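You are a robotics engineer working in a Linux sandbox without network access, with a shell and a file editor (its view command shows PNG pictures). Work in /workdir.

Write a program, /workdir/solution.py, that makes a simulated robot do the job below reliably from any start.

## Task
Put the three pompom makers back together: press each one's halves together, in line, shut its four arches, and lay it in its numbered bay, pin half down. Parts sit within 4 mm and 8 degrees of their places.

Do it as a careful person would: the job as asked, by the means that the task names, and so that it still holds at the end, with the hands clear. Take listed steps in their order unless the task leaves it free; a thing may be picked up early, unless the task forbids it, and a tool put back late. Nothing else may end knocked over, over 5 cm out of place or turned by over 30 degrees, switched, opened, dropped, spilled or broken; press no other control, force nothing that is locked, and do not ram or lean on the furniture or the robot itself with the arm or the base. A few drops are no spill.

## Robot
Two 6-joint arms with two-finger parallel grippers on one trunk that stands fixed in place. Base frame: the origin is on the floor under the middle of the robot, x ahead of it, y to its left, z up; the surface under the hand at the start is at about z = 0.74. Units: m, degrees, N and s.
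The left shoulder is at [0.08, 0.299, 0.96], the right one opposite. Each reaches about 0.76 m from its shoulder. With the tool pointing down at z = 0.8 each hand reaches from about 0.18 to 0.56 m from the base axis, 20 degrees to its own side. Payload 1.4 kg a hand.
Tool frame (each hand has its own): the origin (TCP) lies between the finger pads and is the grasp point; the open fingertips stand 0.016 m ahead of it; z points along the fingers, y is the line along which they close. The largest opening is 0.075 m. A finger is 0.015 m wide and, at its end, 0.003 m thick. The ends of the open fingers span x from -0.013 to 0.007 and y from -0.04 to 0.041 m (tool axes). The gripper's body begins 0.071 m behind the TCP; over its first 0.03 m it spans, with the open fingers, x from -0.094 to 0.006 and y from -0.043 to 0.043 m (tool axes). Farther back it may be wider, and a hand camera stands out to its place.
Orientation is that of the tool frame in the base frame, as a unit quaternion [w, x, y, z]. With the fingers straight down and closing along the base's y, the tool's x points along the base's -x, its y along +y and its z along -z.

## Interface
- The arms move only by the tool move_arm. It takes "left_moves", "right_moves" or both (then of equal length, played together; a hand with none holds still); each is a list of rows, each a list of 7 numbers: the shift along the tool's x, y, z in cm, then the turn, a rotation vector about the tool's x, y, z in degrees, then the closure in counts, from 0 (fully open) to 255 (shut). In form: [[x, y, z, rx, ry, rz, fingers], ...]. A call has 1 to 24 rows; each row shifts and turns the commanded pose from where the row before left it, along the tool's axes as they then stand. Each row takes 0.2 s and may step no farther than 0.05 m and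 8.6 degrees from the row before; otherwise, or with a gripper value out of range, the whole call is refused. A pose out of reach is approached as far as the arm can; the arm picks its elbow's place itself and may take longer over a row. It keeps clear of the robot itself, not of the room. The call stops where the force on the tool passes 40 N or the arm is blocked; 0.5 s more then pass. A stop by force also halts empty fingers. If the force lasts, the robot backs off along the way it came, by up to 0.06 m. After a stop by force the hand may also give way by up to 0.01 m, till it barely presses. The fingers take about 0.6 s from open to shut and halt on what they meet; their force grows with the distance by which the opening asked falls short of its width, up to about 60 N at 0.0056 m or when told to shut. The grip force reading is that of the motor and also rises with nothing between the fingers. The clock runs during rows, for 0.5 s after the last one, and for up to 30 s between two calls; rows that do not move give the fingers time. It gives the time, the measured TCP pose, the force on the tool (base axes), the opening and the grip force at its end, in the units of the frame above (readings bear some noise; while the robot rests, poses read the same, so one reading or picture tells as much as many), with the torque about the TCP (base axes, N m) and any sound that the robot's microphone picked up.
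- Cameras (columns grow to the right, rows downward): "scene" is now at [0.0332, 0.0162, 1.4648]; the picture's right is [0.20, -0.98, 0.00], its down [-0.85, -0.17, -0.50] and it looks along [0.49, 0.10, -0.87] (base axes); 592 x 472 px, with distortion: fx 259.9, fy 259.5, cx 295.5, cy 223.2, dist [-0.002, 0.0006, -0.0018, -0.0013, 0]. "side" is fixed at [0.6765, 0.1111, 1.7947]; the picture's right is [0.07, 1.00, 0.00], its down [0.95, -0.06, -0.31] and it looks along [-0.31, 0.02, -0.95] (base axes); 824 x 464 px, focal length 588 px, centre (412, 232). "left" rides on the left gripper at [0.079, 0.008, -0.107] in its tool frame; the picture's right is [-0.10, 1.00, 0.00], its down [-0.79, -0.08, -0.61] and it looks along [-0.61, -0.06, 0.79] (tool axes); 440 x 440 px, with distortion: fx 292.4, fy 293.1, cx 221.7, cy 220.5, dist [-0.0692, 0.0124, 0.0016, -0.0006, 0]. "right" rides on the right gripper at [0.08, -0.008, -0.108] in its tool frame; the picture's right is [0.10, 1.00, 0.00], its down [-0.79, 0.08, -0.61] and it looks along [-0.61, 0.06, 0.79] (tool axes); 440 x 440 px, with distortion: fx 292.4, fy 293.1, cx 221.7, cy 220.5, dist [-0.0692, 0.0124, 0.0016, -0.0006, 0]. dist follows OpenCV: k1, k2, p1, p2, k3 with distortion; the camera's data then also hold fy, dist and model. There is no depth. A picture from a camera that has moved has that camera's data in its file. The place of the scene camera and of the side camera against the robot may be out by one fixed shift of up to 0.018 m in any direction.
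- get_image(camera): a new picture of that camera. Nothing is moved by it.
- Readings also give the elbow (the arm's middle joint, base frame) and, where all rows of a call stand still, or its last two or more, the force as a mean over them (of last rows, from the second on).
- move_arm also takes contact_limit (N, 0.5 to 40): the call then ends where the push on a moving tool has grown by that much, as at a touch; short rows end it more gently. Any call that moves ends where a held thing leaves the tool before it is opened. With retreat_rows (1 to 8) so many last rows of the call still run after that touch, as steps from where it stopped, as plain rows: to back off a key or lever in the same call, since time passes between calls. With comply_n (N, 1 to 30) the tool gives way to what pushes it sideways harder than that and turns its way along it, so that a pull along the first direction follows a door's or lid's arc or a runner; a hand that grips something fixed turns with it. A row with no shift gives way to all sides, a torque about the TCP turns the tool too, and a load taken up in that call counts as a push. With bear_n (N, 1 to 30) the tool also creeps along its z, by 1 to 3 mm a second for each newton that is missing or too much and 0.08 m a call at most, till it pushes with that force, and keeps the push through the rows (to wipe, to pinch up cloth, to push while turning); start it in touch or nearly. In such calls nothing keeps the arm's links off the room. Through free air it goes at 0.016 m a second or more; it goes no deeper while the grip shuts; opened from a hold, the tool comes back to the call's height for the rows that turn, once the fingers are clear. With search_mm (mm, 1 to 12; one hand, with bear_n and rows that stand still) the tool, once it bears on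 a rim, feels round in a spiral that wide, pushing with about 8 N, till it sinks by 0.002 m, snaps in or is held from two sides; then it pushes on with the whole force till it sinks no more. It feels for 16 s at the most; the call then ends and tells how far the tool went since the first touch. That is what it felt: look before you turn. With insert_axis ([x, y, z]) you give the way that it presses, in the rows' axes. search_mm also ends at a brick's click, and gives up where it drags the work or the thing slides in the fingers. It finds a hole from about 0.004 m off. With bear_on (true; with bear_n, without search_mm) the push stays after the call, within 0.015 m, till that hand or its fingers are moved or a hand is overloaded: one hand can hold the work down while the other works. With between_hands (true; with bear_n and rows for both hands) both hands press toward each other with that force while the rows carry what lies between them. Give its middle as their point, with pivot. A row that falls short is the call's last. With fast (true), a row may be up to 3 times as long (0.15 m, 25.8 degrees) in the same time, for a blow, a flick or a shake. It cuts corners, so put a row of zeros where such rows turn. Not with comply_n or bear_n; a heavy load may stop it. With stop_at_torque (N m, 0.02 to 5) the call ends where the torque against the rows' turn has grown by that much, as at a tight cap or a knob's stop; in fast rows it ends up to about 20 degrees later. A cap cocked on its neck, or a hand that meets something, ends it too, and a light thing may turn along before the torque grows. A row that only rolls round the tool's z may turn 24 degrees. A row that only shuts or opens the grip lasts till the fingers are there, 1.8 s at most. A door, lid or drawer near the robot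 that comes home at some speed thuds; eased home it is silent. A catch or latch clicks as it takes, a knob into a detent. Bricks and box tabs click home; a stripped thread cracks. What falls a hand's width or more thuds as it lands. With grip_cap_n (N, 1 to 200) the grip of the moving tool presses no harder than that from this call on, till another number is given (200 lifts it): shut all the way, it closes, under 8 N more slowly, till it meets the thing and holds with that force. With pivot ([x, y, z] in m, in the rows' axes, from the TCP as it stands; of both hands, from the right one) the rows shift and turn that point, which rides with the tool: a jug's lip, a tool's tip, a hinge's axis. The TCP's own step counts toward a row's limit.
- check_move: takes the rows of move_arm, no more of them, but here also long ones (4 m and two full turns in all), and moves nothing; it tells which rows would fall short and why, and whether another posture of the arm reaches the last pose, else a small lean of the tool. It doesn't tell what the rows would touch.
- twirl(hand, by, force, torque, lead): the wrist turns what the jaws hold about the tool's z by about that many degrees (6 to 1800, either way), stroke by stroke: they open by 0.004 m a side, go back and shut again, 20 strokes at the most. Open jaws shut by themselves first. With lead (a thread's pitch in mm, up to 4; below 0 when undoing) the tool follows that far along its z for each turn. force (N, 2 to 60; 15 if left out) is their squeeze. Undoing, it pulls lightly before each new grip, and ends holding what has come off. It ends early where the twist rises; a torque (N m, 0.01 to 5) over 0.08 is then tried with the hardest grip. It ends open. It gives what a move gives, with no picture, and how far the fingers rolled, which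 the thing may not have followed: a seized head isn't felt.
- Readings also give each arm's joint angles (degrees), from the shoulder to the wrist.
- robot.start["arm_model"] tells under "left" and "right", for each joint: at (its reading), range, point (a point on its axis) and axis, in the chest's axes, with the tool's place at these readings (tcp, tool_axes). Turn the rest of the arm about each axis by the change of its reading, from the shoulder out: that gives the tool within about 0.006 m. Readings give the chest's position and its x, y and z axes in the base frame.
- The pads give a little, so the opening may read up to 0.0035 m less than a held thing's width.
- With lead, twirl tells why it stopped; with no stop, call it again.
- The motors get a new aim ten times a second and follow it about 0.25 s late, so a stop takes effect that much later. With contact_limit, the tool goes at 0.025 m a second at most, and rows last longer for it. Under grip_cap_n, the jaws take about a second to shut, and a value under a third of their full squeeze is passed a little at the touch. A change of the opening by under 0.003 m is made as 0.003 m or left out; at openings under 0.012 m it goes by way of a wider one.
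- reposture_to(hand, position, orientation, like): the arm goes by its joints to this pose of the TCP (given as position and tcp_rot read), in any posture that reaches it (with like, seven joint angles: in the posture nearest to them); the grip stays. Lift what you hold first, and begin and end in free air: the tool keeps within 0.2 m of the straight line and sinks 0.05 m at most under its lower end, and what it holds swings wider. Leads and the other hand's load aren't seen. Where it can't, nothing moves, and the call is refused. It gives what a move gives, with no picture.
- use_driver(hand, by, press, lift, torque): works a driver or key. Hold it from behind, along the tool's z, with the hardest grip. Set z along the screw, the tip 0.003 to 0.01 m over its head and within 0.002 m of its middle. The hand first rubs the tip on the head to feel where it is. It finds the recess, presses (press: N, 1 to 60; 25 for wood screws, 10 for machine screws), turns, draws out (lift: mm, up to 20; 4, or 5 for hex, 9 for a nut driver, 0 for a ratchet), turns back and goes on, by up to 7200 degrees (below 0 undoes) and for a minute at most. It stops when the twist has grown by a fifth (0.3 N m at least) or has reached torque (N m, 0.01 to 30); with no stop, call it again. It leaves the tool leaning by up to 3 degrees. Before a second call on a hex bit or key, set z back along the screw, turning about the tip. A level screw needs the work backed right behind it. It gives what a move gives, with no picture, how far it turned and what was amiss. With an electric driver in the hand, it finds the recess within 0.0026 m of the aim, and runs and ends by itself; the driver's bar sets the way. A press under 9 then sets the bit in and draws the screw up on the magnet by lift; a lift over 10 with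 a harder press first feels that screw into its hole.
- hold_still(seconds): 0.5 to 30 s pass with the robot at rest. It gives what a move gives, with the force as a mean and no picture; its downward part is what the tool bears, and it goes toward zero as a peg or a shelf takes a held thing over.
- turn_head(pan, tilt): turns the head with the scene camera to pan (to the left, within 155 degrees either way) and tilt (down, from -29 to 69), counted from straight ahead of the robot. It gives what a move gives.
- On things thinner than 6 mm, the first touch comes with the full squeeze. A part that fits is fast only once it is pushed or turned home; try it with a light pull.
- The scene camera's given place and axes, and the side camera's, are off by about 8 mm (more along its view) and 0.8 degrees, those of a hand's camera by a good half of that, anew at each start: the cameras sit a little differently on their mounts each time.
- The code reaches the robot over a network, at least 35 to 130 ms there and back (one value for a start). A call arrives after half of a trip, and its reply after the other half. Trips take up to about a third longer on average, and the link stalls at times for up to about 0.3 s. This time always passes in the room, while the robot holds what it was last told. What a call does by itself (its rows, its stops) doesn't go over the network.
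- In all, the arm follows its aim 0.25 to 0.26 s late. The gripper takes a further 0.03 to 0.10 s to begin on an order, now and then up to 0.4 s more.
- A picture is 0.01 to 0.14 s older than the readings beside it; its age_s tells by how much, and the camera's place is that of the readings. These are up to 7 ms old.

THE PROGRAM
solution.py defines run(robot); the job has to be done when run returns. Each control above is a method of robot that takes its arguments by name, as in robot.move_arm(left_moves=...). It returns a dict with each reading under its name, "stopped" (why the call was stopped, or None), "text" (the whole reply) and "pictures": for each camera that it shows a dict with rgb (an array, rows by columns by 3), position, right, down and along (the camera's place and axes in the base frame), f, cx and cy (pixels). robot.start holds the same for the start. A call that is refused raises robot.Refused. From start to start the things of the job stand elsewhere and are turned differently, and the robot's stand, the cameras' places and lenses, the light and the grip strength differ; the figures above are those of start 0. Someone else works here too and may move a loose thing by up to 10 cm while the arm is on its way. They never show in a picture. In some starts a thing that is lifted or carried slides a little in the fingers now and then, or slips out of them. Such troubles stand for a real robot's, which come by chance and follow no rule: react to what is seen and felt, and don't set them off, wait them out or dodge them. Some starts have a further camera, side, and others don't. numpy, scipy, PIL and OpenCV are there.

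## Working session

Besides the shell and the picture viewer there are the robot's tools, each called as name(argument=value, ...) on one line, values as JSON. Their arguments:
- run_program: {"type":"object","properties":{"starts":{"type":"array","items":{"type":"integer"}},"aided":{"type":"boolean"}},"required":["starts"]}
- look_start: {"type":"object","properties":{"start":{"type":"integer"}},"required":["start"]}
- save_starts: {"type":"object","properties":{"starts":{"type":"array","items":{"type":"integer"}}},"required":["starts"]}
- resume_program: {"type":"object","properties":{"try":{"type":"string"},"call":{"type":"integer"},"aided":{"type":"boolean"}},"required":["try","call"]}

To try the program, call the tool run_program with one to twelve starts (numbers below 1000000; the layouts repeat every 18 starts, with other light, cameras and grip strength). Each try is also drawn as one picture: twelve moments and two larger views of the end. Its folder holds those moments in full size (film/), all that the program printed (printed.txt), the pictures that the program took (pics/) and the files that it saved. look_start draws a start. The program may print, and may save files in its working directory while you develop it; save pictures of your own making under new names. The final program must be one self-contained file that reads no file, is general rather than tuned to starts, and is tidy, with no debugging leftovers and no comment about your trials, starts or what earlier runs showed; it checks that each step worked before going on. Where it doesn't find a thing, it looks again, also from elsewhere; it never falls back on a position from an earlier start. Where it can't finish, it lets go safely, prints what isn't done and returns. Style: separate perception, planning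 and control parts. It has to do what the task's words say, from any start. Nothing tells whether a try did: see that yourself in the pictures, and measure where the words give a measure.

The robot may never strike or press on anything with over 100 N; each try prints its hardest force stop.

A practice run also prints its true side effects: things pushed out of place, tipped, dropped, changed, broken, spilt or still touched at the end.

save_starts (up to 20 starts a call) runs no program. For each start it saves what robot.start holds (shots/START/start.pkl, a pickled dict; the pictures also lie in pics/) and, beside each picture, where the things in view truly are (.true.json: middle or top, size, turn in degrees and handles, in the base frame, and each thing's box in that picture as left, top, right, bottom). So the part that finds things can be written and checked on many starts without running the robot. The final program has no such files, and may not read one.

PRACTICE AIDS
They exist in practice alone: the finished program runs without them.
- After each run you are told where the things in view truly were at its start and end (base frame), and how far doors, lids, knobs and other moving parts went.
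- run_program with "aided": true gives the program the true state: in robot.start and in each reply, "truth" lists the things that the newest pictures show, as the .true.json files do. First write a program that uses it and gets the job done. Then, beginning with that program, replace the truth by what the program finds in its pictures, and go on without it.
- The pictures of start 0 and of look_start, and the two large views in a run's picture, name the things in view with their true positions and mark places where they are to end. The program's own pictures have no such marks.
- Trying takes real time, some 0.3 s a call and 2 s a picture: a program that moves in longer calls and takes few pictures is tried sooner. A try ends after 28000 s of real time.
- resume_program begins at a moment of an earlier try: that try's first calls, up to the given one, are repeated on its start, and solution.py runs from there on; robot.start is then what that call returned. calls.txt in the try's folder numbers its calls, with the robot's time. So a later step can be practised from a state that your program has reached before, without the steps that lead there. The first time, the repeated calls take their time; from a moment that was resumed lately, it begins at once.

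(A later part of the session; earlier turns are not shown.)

View /workdir/tmp/m.jpg

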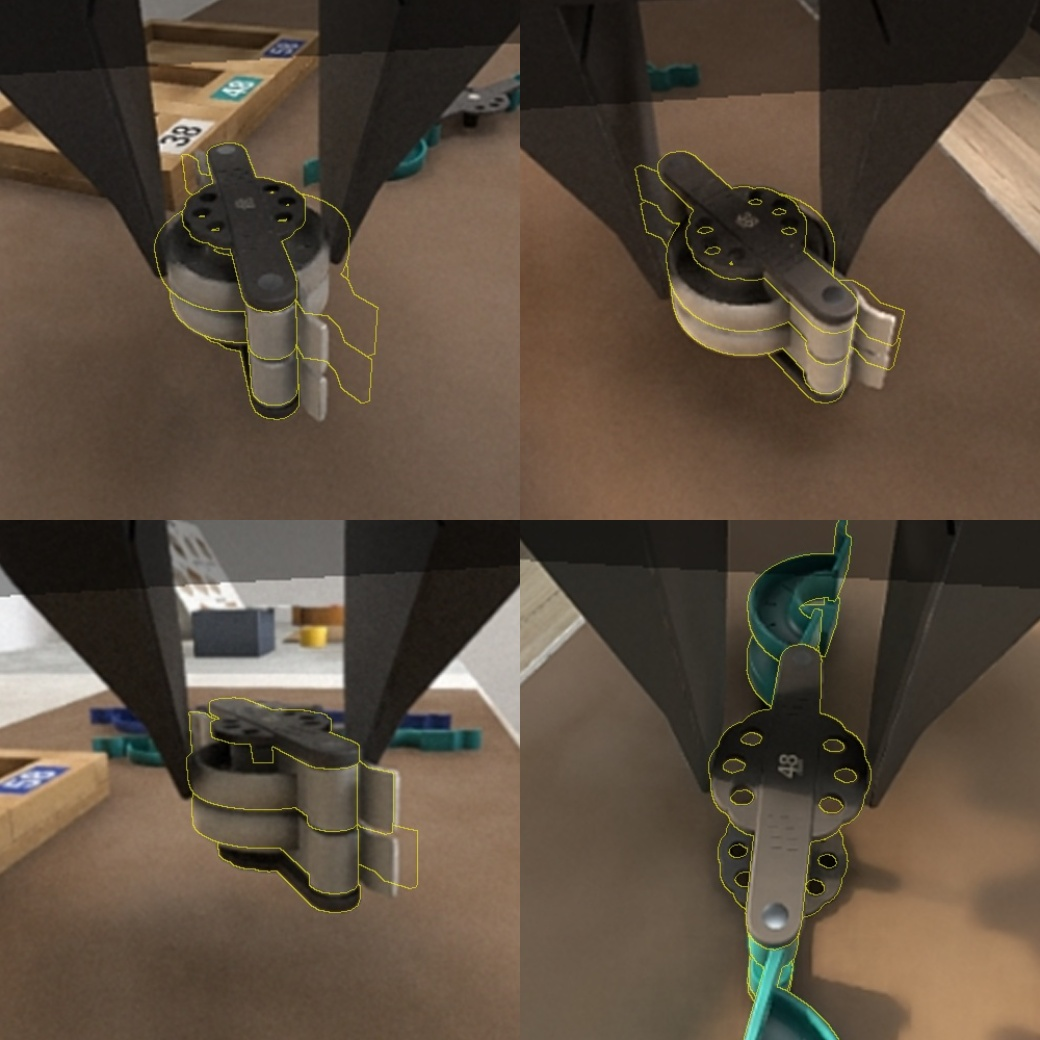

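```bash
cd /workdir; wc -l src/*.py; cat src/8_job.py
```

```text
   121 src/0_head.py
   248 src/1_shapes.py
   295 src/2_fit.py
   243 src/3_find.py
   187 src/4_calib.py
   201 src/5_control.py
   337 src/6_plan.py
   194 src/7_scene.py
   342 src/8_job.py
  2168 total


# =============================================================================================
# The job
# =============================================================================================

SURVEY_STATIONS = (0.0, 0.16, 0.33)
HEAD_POSES = ((0, 55), (25, 55), (-25, 55), (0, 65), (0, 40))       # pan and tilt in degrees
PRESS_FORCES = (24, 29, 34)
MAX_SETBACKS, MAX_SETBACKS_IN_A_ROW = 20, 8


@dataclass(frozen=True)
class Fitting:
    """How a part goes home: lined up at some height within some play along x and y, and sent a little beyond; it may stay this short."""
    hover: float
    play: tuple
    beyond: float
    short: float


PIN_FIT = Fitting(13 * MM, (0.8 * MM, 0.8 * MM), 2 * MM, 6 * MM)
BAY_FIT = Fitting(20 * MM, (2 * MM, 0.9 * MM), 5 * MM, 4 * MM)


class Job:
    def __init__(self, robot):
        self.robot = robot
        self.hands = left, right = [Hand(robot, side) for side in SIDES]
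        left.partner, right.partner = right, left
        self.scene, self.swept, self.seated = Scene(self.hands), set(), set()
        self.things = self.scene.things
        self.begun = dict.fromkeys(SIZES, 0)
        self.setbacks_in_a_row, self.chance = 0, np.random.default_rng(0)

    def whim(self, count):
        return self.chance.random(count) * np.clip(0.5 * (self.setbacks_in_a_row - 1), 0, 3)

    def planner(self):
        return Planner(self.hands, self.scene.board, self.things, self.whim)

    # ----- Looking round

    def get_ready(self):
        """Clears the head's view, lets each camera see its own fingers, and finds the board."""
        for hand in self.hands:
            hand.open()
            hand.park()
            self.scene.see_fingers(hand)
        for pan, tilt in HEAD_POSES:
            self.robot.turn_head(pan=pan, tilt=tilt)
            self.scene.see_board(self.robot.get_image(camera="scene")["pictures"]["scene"])
            if self.scene.board is not None:
                return
        raise Setback("the board was not found")

    def survey(self):
        """Looks the whole board over with both hands' cameras."""
        views, holder_seen = [], False
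        first = min(self.hands, key=lambda hand: hand.parked)
        first.partner.park()
        for hand, outward in product((first, first.partner), SURVEY_STATIONS):
            hand.open()
            hand.go(survey_pose(hand, self.scene.board, outward, self.whim))
            views.append(self.scene.look(hand))
            if outward < SURVEY_STATIONS[-1]:
                holder_seen |= self.scene.search_holder(views[-1])
        if not holder_seen:
            raise Setback("the holder was not found")
        self.scene.search_parts(views)
        self.seated = {size for size in self.seated if self.in_bay(size, 6 * MM, 10 * DEG)}

    def in_bay(self, size, within, askew):
        maker = self.things.get((size, "maker"))
        if not maker or not is_shut(maker):
            return False
        offset = bay_offset(self.things[HOLDER].pose, maker, size)
        return np.abs(offset[:3]).max() < within and np.abs(offset[3:]).max() < askew

    # ----- Taking and setting down

    def take(self, name, transfer):
        """Grips a part under the camera's eye and lifts it."""
        hand, hold = transfer.hand, transfer.hold
        hand.partner.park()
        hand.open()
        hand.go(self.things[name].pose @ transfer.grip @ FAR_LOOK)
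        hand.move(self.scene.locate(hand, name, 0.03).pose @ transfer.grip @ NEAR_LOOK)
        body = self.scene.locate(hand, name)
        grip = body.pose @ transfer.grip
        hand.open(hold.opening)
        hand.move(grip @ shift(z=-12 * MM), step=0.01)
        hand.nudge(grip @ shift(z=-12 * MM), slack=2)
        if name[1] == "maker" and is_shut(body) and not company(self.things, name):
            self.squeeze_rings(hand, name[0], grip)
        hand.move(grip, step=4 * MM)
        hand.nudge(grip, 1.2 * MM)
        hand.shut(hold.force)
        if abs(hand.gap - hold.width) > 3.5 * MM:
            raise Setback(f"the grip on the {title(name)} failed")
        hand.load = Load(name, self.scene.remove(name).at(inverse(hand.pose) @ body.pose), hand.gap, hand.pose)
        hand.move(raised(hand.pose, (transfer.path[0] - body.pose)[2, 3]), step=0.01)
        self.scene.see_load(hand)

    def squeeze_rings(self, hand, size, grip):
        """Pinches all four arches at once; they are only as narrow as the ring when they are latched."""
        hold = ring_hold(size)
        hand.move(raised(grip, -hold.plunge), step=4 * MM)
        hand.shut(hold.force)
        if hand.gap > hold.width + 1.5 * MM:
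            self.swept.discard(size)
            raise Setback(f"the arches of the {title((size, 'maker'))} are not shut")
        hand.open(hold.opening)

    def release(self, hand):
        """Lets go of the load where it is and draws the hand back."""
        self.things[hand.load.name] = hand.carried
        hand.move(hand.pose, touching=True)
        hand.open(hand.gap + 15 * MM)
        hand.move(raised(hand.pose, 0.05), step=0.01)
        hand.open()

    def set_down(self, hand, place):
        name = hand.load.name
        hand.move(raised(hand.holding_at(place), 8 * MM), step=0.01)
        hand.move(raised(hand.holding_at(place), -4 * MM), step=3 * MM, touching=True)
        self.release(hand)
        self.scene.locate(hand, name)

    def fetch(self, name, goal, base=None):
        """Gets a part into a hand with a grip that suits the goal, setting it down on the way if need be."""
        for _ in range(3):
            transfer = self.planner().route(name, goal, base)
            self.take(name, transfer)
            if transfer.final:
                return transfer
            self.deliver(transfer)
        raise Setback(f"no good grip on the {title(name)} was found")

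    def deliver(self, transfer):
        hand = transfer.hand
        hand.move(*hand.holding_at(transfer.path[1:-1]))
        self.scene.see_load(hand)
        self.set_down(hand, transfer.path[-1])

    def lower_onto(self, hand, base, seat, fitting):
        """Lines the load up over its seat on the base and lowers it home."""
        def holding(height):
            return raised(hand.holding_at(levelled(self.things[base].pose) @ seat), height)

        hand.move(holding(fitting.hover + 15 * MM), holding(fitting.hover + 2 * MM), step=0.01)
        for leniency in np.r_[1, 1, np.linspace(1, 2, 10)]:
            self.scene.see_over(hand, base)
            home = self.things[base].pose @ seat
            offset = difference(home, hand.carried.pose)
            if np.abs(offset[3:]).max() > 3 * DEG * leniency or np.abs(offset[:3] - (0, 0, fitting.hover)).max() > 8 * MM * leniency:
                hand.move(holding(fitting.hover + 2 * MM), step=0.01)
            elif np.linalg.norm(offset[:2] @ home[:2, :2] / fitting.play) > leniency:
                hand.nudge(pose((0, 0, fitting.hover) - offset[:3]) @ hand.pose, 0.4 * MM, slack=3)
            else:
                hand.move(raised(hand.pose, -offset[2] - fitting.beyond), step=2 * MM, touching=True)
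                if (hand.carried.pose - home)[2, 3] < fitting.short:
                    return
                hand.move(raised(hand.pose, fitting.hover), holding(fitting.hover + 2 * MM), step=4 * MM)
        raise Setback(f"the {title(hand.load.name)} does not go home on the {title(base)}")

    # ----- The three steps for each maker

    def join(self, size):
        """Sets the socket half on the pin, presses it home, and lifts it to see that the pin half comes along."""
        pin, socket = (size, "pin"), (size, "socket")
        stacked = socket in company(self.things, pin)
        transfer = self.fetch(socket, levelled(self.things[pin].pose), pin)
        hand = transfer.hand
        self.things[pin] = self.things[pin].facing(yaw_of(transfer.path[-1]))
        way = hand.holding_at(transfer.path[1:-1])
        beside = outlook(hand, way[-1], self.things[pin])
        hand.move(*way[:-1], beside)
        presses = 0
        while not (presses or stacked) or self.scene.still_lies(hand, pin):
            if presses == 3:
                raise Setback(f"the halves of the {title((size, 'maker'))} do not hold together")
            self.scene.locate(hand, pin, 0.03)
            self.lower_onto(hand, pin, np.eye(4), PIN_FIT)
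            self.scene.calibration.forget(pin)
            hand.load.rest = hand.pose
            for force in PRESS_FORCES:
                hand.bear_down(force, hand.load.body.pose[:3, 3])
                if "snap" in hand.heard:
                    break
            hand.move(raised(hand.load.rest, 25 * MM), step=5 * MM)
            hand.move(beside, step=0.01)
            presses += 1
        lower = self.scene.remove(pin)
        maker = joined(size, lower, hand.carried)
        hand.load = replace(hand.load, name=(size, "maker"), body=maker.at(hand.load.body.pose))
        self.scene.joined.add(size)
        self.scene.see_load(hand)
        hand.move(way[-1], step=0.015)
        self.set_down(hand, levelled(lower.pose))

    def shut(self, size):
        """Sweeps both ends shut, and once more, a little farther, where an arch still stands open."""
        name = size, "maker"
        self.things[name] = self.things[name].facing(BENCH_YAW)
        leans, sweepers = self.planner().leans_at(size, levelled(self.things[name].pose)), self.hands
        for last_angle in SWEEP_END * np.array([1, 1.75, 2.5]):
            places = self.stand_by(name, leans)
            for hand in sweepers:
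                self.sweep(hand, size, places, leans, last_angle)
            self.scene.calibration.forget(name)
            self.things[name] = Body(part_mesh(size, "maker"), places[hand], np.zeros(4))
            hand.partner.park()
            gaps = self.scene.locate(hand, name, swing=0.2).angles.reshape(2, 2).max(0)
            sweepers = [hand for hand in self.hands if gaps[SWEPT_END[hand.side]] > 8 * DEG]
            if not sweepers:
                break
        if not is_shut(self.things[name]):
            raise Setback(f"the arches of the {title(name)} are not shut")
        self.swept.add(size)

    def stand_by(self, name, leans):
        """Brings both hands, fingers shut, over a maker; gives its place as each hand sees it."""
        seen = {}
        for hand in sorted(self.hands, key=lambda hand: hand.parked):
            hand.shut(20)
            hand.go(levelled(self.things[name].pose) @ HUB_TOP @ leans[hand.side] @ HUB_LOOK)
            place = self.scene.locate(hand, name, 0.03).pose
            seen[hand] = inverse(hand.pose) @ place
        return {hand: levelled(hand.pose @ seen[hand]) for hand in self.hands}

    @staticmethod
    def sweep(hand, size, places, leans, last_angle):
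        """The hand pushes the two arches of its end round their hinge, while its partner holds the hub down."""
        def at(angle):
            return places[hand] @ sweep_point(size, hand.side, angle) @ leans[hand.side]

        helper, start = hand.partner, hand.pose
        hub = places[helper] @ HUB_TOP @ leans[helper.side]
        helper.move(raised(hub, 15 * MM), step=0.015)
        helper.nudge(raised(hub, 15 * MM), slack=2)
        helper.move(raised(hub, -2 * MM), step=3 * MM, touching=True)
        helper.bear_down(10)
        hand.move(raised(at(SWEEP_START), 0.04))
        hand.move(at(SWEEP_START), step=0.01)
        hand.move(*map(at, np.linspace(SWEEP_START, 20 * DEG, 20)[1:]), step=0.015)
        hand.move(*map(at, np.linspace(20 * DEG, last_angle, 7)[1:]), touching=True)
        hand.move(at(25 * DEG), raised(at(25 * DEG), 0.04), start, step=0.01)
        helper.move(raised(hub, 20 * MM), hub @ HUB_LOOK, step=0.015)

    def seat(self, size):
        """Lays the maker in its bay and looks whether it lies there."""
        name = size, "maker"
        transfer = self.fetch(name, bay_pose(self.things[HOLDER].pose, size), HOLDER)
        hand = transfer.hand
        flipped = abs(wrap(yaw_of(transfer.path[-1]) - yaw_of(self.things[HOLDER].pose))) > np.pi / 2
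        way = hand.holding_at(transfer.path[1:-1])
        hand.move(*way[:-2], ahead_of(way[-1], -65 * MM, up=15 * MM))
        self.scene.locate(hand, HOLDER, 0.03)
        hand.move(way[-1])
        self.lower_onto(hand, HOLDER, bay_pose(np.eye(4), size) @ turn(z=np.pi * flipped), BAY_FIT)
        self.release(hand)
        self.scene.locate(hand, name, 4 * MM)
        if not self.in_bay(size, 4 * MM, 6 * DEG):
            raise Setback(f"the {title(name)} does not lie in its bay")
        self.seated.add(size)

    def finish_one(self):
        """Takes the maker that is easiest now through all the steps that it still needs."""
        todo = [size for size in SIZES if size not in self.seated]
        at_hand = [size for size in todo if (size, "maker") in self.things or {(size, "pin"), (size, "socket")} <= set(self.things)]
        if not at_hand or at_hand != todo and self.setbacks_in_a_row < 3:
            raise Setback("not all parts were found")
        for size in self.swept.intersection(at_hand):
            if (size, "maker") in self.things and is_shut(self.things[size, "maker"]):
                return self.seat(size)
        for size in at_hand:
            if (size, "pin") in self.things and (size, "socket") in company(self.things, (size, "pin")):
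                return self.join(size)
        planner = self.planner()
        size, bench = min(((size, planner.bench(size)) for size in at_hand), key=lambda entry: entry[1].cost + self.begun[entry[0]])
        if not np.isfinite(bench.cost):
            raise Setback("there is no room to work")
        self.begun[size] += 1
        for name in bench.blockers:
            self.deliver(self.fetch(name, self.planner().aside(name, apply(bench.place, sweep_zone(size)))))
        lower = (size, "maker") if (size, "maker") in self.things else (size, "pin")
        if np.abs(difference(levelled(self.things[lower].facing(BENCH_YAW).pose), bench.place)).max() > 1e-3:
            self.deliver(self.fetch(lower, bench.place))
        if lower[1] == "pin":
            self.join(size)
        self.shut(size)
        self.seat(size)

    # ----- Setbacks

    def let_go(self, hand):
        """Puts back what the hand holds and brings the hand clear."""
        if hand.load:
            hand.move(raised(hand.pose, max(0.0, BOARD_TOP + 0.075 - hand.pose[2, 3])), step=0.01)
            hand.go(raised(hand.load.rest, 0.05))
            hand.move(hand.load.rest, step=4 * MM, touching=True)
            self.release(hand)
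        if hand.gap > 3 * MM and hand.closure == 255:
            hand.open(hand.gap + 15 * MM)
        hand.move(raised(hand.pose, max(0.0, BOARD_TOP + 0.09 - hand.pose[2, 3])), step=0.01)
        hand.park()
        hand.open()

    def clear_hands(self):
        for hand in self.hands:
            for attempt in range(4):
                try:
                    self.let_go(hand)
                    break
                except Setback as setback:
                    print(f"While letting go: {setback}.")
                    if attempt:
                        hand.load = None

    def run(self):
        setbacks = 0
        while setbacks < MAX_SETBACKS and self.setbacks_in_a_row < MAX_SETBACKS_IN_A_ROW:
            try:
                if self.scene.board is None:
                    self.get_ready()
                self.survey()
                if len(self.seated) == len(SIZES):
                    break
                self.finish_one()
                self.setbacks_in_a_row = 0
            except Setback as setback:
                print(f"Looking again, because {setback}.")
                setbacks, self.setbacks_in_a_row = setbacks + 1, self.setbacks_in_a_row + 1
                self.clear_hands()
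        self.clear_hands()
        for size in SIZES:
            print(f"The {title((size, 'maker'))} " + ("lies shut in its bay." if size in self.seated else "is NOT done."))


def run(robot):
    Job(robot).run()
```

```bash
cd /workdir; cat src/7_scene.py; cat src/0_head.py
```

```text
# =============================================================================================
# Perception: the scene as last seen
# =============================================================================================

FIRM = 0.003                    # freedom of an arch that nothing has touched


def freedom_in_grip(body, slide=3 * MM):
    return freedom(body, slide, slide, slide / 0.05, slide / 0.05, FIRM)


def bay_offset(holder, maker, size):
    """Shift and turn of a maker from its place in the holder."""
    return difference(bay_pose(holder, size), maker.facing(yaw_of(holder)).pose)


class Scene:
    """The board and the things on it; every sighting also improves the calibration."""

    def __init__(self, hands):
        self.board, self.things, self.joined = None, {}, set()
        self.calibration = Calibration(hand.arm for hand in hands)

    def see_fingers(self, hand):
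        view = hand.view()
        guess = view.fingers.pop()
        fit, = fit_bodies(view, [guess], freedoms=[freedom(guess, 6 * MM, 6 * MM, 0.3 * DEG, 0.3 * DEG)])
        self.calibration.see_fingers(hand.arm, apply(inverse(view.camera) @ fit.body.pose, (0, 0, TIP)))
        self.calibration.solve()

    def see_board(self, picture):
        score, board = find_board(View(picture, camera_pose(picture)))
        self.board = board if score > 0.25 else None

    def look(self, hand):
        view = hand.view()
        view.mark_board(self.board)
        return view

    def put(self, name, body):
        """Sets where a thing is; what lies in the holder goes along with it."""
        if name == HOLDER:
            for other in company(self.things, HOLDER) if HOLDER in self.things else ():
                self.things[other] = self.things[other].at(body.pose @ inverse(self.things[HOLDER].pose) @ self.things[other].pose)
            body = Body(holder_mesh(), body.pose)
        self.things[name] = body

    def remove(self, name):
        self.calibration.forget(name)
        return self.things.pop(name, None)

    def note(self, *sightings):
        """Things that lie on the bare board tell how the camera truly stands."""
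        in_camera = []
        for sighting in sightings:
            name, body = sighting.name, sighting.fit.body
            self.put(name, body.facing(yaw_of(self.things[name].pose)) if name in self.things else body)
            in_camera.append(inverse(sighting.view.camera) @ self.things[name].pose)
        for sighting, seen in zip(sightings, in_camera):
            name, view = sighting.name, sighting.view
            if name == HOLDER or on_board(self.board, self.things[name].pose[:3, 3]) and not company(self.things, name):
                self.calibration.see_lying(view.arm, view.joints, name, seen, sighting.fit, BOARD_TOP + REST[name[1]])
        self.calibration.solve()
        for sighting, seen in zip(sightings, in_camera):
            sighting.view.follow_calibration()
            self.put(sighting.name, self.things[sighting.name].at(sighting.view.camera @ seen))

    def search_holder(self, view):
        top, known = TopView([view], self.board, 0.012), [laden_holder(self.things)] if HOLDER in self.things else []
        guesses = known + [Body(known[0].mesh if known else holder_mesh(), top.find_holder())]
        sighting = best_of(sight(top, HOLDER, guess, slide=0.03, rise=0.03) for guess in guesses)
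        if sighting and sighting.fit.agreement > 0.6:
            self.note(sighting)
            return True
        return False

    def search_parts(self, views):
        """Finds all parts anew in views of the whole board, the most striking colours first."""
        holder = self.things[HOLDER]
        taken, known = [], holder.faces()[np.isin(holder.mesh.material, list(LABEL.values()))]
        for size in reversed(SIZES):
            for view in views:
                view.follow_calibration()
            top = TopView(views, self.board, 0.026 if size in self.joined else 0.012, known)
            top.rule_out_behind(self.things[HOLDER].pose)
            found = self._search_size(top, size, taken)
            for kind in {"pin", "socket", "maker"} - set(found):
                self.remove((size, kind))
            self.note(*found.values())
            taken += [sighting.fit.body.pose for sighting in found.values()]
            known = np.concatenate([known, *(sighting.fit.body.faces() for sighting in found.values())])
            if "maker" not in found and len(found) == 2:
                self.joined.discard(size)
            elif "maker" in found and size not in self.joined:
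                self.split(size)

    def _search_size(self, top, size, taken):
        """A maker or its two halves: where they were, or else wherever they show."""
        def complete():
            return any(all(kind in found and found[kind].fit.agreement > 0.8 for kind in kinds) for kinds in (("maker",), halves))

        halves, found = ("pin", "socket"), {}
        expected = ("maker",) if size in self.joined else halves
        for name in {(size, kind) for kind in expected} & set(self.things):
            if HOLDER in company(self.things, name):
                sighting = sight(top, name, self.things[name], [laden_holder(self.things, name)],
                                 slide=3 * MM, rise=2 * MM, tilt=0.03, spin=0.05, swing=0.02)
                if sighting:
                    return {name[1]: sighting}
            else:
                guess = self.things[name].at(raised(self.things[name].pose, BOARD_TOP + REST[name[1]] - self.things[name].pose[2, 3]))
                if sighting := sight(top, name, guess, slide=0.01, rise=0.008, tilt=0.05, swing=0.05):
                    found[name[1]] = sighting
        for kinds, openings in ((expected, (0, WIDE_OPEN)), (("maker", *halves), ANY_OPENING)):
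            if not complete():
                for sighting in filter(None, recognise_parts(top, size, kinds, openings, taken)):
                    rivals = [kind for kind, other in found.items() if kind == sighting.name[1] or overlap(other.fit.body, sighting.fit.body)]
                    if best_of([*map(found.get, rivals), sighting]) is sighting:
                        found = {kind: other for kind, other in found.items() if kind not in rivals} | {sighting.name[1]: sighting}
                    if complete():
                        break
        if all(kind in found for kind in halves):
            return {kind: found[kind] for kind in halves}
        return {"maker": found["maker"]} if "maker" in found else found

    def split(self, size):
        """Counts a maker as two halves that only lie on each other."""
        maker = self.remove((size, "maker"))
        self.joined.discard(size)
        for kind, angles in zip(("pin", "socket"), maker.angles.reshape(2, 2)):
            self.things[size, kind] = Body(part_mesh(size, kind), maker.pose, angles)

    def _look_at(self, hand, name):
        """A view and the bodies that have to be fitted to see this thing, itself first; others in the holder are left out."""
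        view, names = self.look(hand), [name] + company(self.things, name) * (name != HOLDER)
        for other in set(company(self.things, HOLDER)) - set(names) if HOLDER in names else ():
            in_front = view.silhouette(hand.carried.faces(), 9) if hand.load else 0
            view.usable *= 1 - view.silhouette(self.things[other].faces(), 13) * (1 - in_front)
        return view, {name: self.things[name] for name in names}

    def locate(self, hand, name, reach=0.015, swing=0.05):
        """Measures a thing that should be within about this reach of where it was last seen."""
        view, group = self._look_at(hand, name)
        guesses, freedoms = list(group.values()), [freedom(body, reach, reach / 3, 0.04, swing=swing) for body in group.values()]
        if hand.load:
            guesses.append(hand.carried)
            freedoms.append(freedom_in_grip(hand.carried))
        fits = best_fits(view, guesses, freedoms, [WIDE_BY_COLOUR, NEAR_BY_SHADE] + [FAR_BY_COLOUR] * (len(group) == 1))
        if len(fits) == 1 and name != HOLDER:
            others = np.concatenate([body.faces() for other, body in self.things.items() if other != name])
            fits = [ColourEvidence(view, name[0], others).corrected(fits[0])]
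        change = fits[0].body.change_from(guesses[0])
        if not convincing(fits[0], name) or np.linalg.norm(change[:2]) > 0.025 or abs(change[5]) > 20 * DEG:
            self.calibration.forget(name)
            raise Setback(f"the {title(name)} is not where it was")
        if hand.load and convincing(fits[-1], hand.load.name):
            hand.load.body = fits[-1].body.at(inverse(hand.pose) @ fits[-1].body.pose)
        self.note(*reversed([Sighting(other, view, fit) for other, fit in zip(group, fits)]))
        return self.things[name]

    def see_load(self, hand):
        """Measures how the part sits in the fingers."""
        view, freedoms = self.look(hand), [freedom_in_grip(hand.carried, 5 * MM)]
        fit, = best_fits(view, [hand.carried], freedoms, (NEAR_BY_SHADE, NEAR_BY_COLOUR, WIDE_BY_COLOUR))
        if not convincing(fit, hand.load.name):
            raise Setback(f"the {title(hand.load.name)} is not in the fingers as it should be")
        hand.load.body = fit.body.at(inverse(hand.pose) @ fit.body.pose)

    def still_lies(self, hand, pin):
        """Whether the pin half shows on the board, beside where it would hang if it had come along with the socket half."""
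        view, guess = self.look(hand), self.things[pin]
        view.usable *= view.clear_of_fingers * (1 - view.silhouette(joined(pin[0], guess, hand.carried).faces(), 9))
        try:
            fit, = fit_bodies(view, [guess], (), NEAR_BY_SHADE, [freedom(guess, 5 * MM, 2 * MM, 0.02, 0.05, FIRM)])
        except Setback:
            return False
        return convincing(fit, pin)

    def see_over(self, hand, base):
        """Measures the load and the thing close under it in one picture."""
        (view, _), lower = self._look_at(hand, base), self.things[base]

        def fit_both(slide):
            freedoms = [freedom(lower, 4 * MM, 1 * MM, 0.005, 0.01, FIRM), freedom_in_grip(hand.carried, slide)]
            return fit_bodies(view, [lower, hand.carried], (), NEAR_BY_SHADE, freedoms)

        as_held, after_slide = fit_both(0.3 * MM), fit_both(4 * MM)
        below, held = after_slide if after_slide[1].agreement > as_held[1].agreement + 0.03 else as_held
        if not (convincing(below, base) and convincing(held, hand.load.name)):
            raise Setback(f"the {title(hand.load.name)} is not over the {title(base)}")
        hand.load.body = held.body.at(inverse(hand.pose) @ held.body.pose)
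        self.put(base, lower.at(levelled(below.body.pose)))
"""Reassembles three pompom makers and lays each in its numbered bay.

Parts of this file: geometry, shapes, perception, calibration, control, planning, job.
Lengths are in metres and angles in radians, unless a name or a comment says otherwise.
Poses are 4 x 4 matrices in the base frame.
"""
from dataclasses import dataclass, replace
from functools import lru_cache
from itertools import product

import cv2
import numpy as np
from scipy import sparse
from scipy.spatial import cKDTree
from scipy.spatial.transform import Rotation

MM = 1e-3
DEG = np.pi / 180
SIZES = (38, 48, 58)
BOARD_TOP = 0.749
TIP = 0.016                     # fingertips ahead of the TCP
MAX_GAP = 0.075


class Setback(Exception):
    """A step did not work; the job looks again and tries anew."""


# =============================================================================================
# Geometry
# =============================================================================================

def rotation(vector):
    return cv2.Rodrigues(np.asarray(vector, float))[0]


def rotation_vector(matrix):
    return Rotation.from_matrix(matrix[..., :3, :3]).as_rotvec()


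def pose(position=(0, 0, 0), axes=np.eye(3)):
    result = np.eye(4)
    result[:3, :3], result[:3, 3] = axes, position
    return result


def shift(x=0.0, y=0.0, z=0.0):
    return pose((x, y, z))


def turn(x=0.0, y=0.0, z=0.0):
    return pose(axes=rotation((x, y, z)))


def level(x, y, z, yaw):
    return shift(x, y, z) @ turn(z=yaw)


def inverse(a):
    return pose(-a[:3, :3].T @ a[:3, 3], a[:3, :3].T)


def apply(a, points):
    return np.asarray(points, float) @ a[:3, :3].T + a[:3, 3]


def apply_all(poses, points):
    return points @ poses[..., :3, :3].swapaxes(-1, -2) + poses[..., None, :3, 3]


def raised(a, height):
    return shift(z=height) @ a


def difference(a, b):
    """Shift and rotation vector, in base axes, that take pose a to pose b."""
    turned = rotation_vector(b[..., :3, :3] @ a[..., :3, :3].swapaxes(-1, -2))
    return np.concatenate([b[..., :3, 3] - a[..., :3, 3], turned], -1)


def displaced(a, change):
    return pose(a[:3, 3] + change[:3], rotation(change[3:6]) @ a[:3, :3])


def distance(a, b):
    return np.linalg.norm(a[:3, 3] - b[:3, 3])


def yaw_of(a):
    return np.arctan2(a[..., 1, 0], a[..., 0, 0])


def heading_of(tools):
    """The direction in which a tool's camera looks, seen from above."""
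    return np.arctan2(-tools[..., 1, 0], -tools[..., 0, 0])


def tilt_of(a):
    return np.arccos(np.clip(a[2, 2], -1, 1))


def levelled(a):
    return level(*a[:3, 3], yaw_of(a))


def wrap(angle, period=2 * np.pi):
    return (angle + period / 2) % period - period / 2


def polar(radius, angle):
    return np.stack([radius * np.cos(angle), radius * np.sin(angle)], -1)


def ramp(values, start, end):
    return np.clip((values - start) / (end - start), 0, 1).astype(np.float32)


def tool_down(yaw=0.0, pitch=0.0, roll=0.0):
    """Fingers down, closing along y; pitch leans the hand back, roll leans it to the right."""
    return turn(z=yaw) @ turn(y=-pitch) @ turn(x=roll) @ turn(y=np.pi)
```

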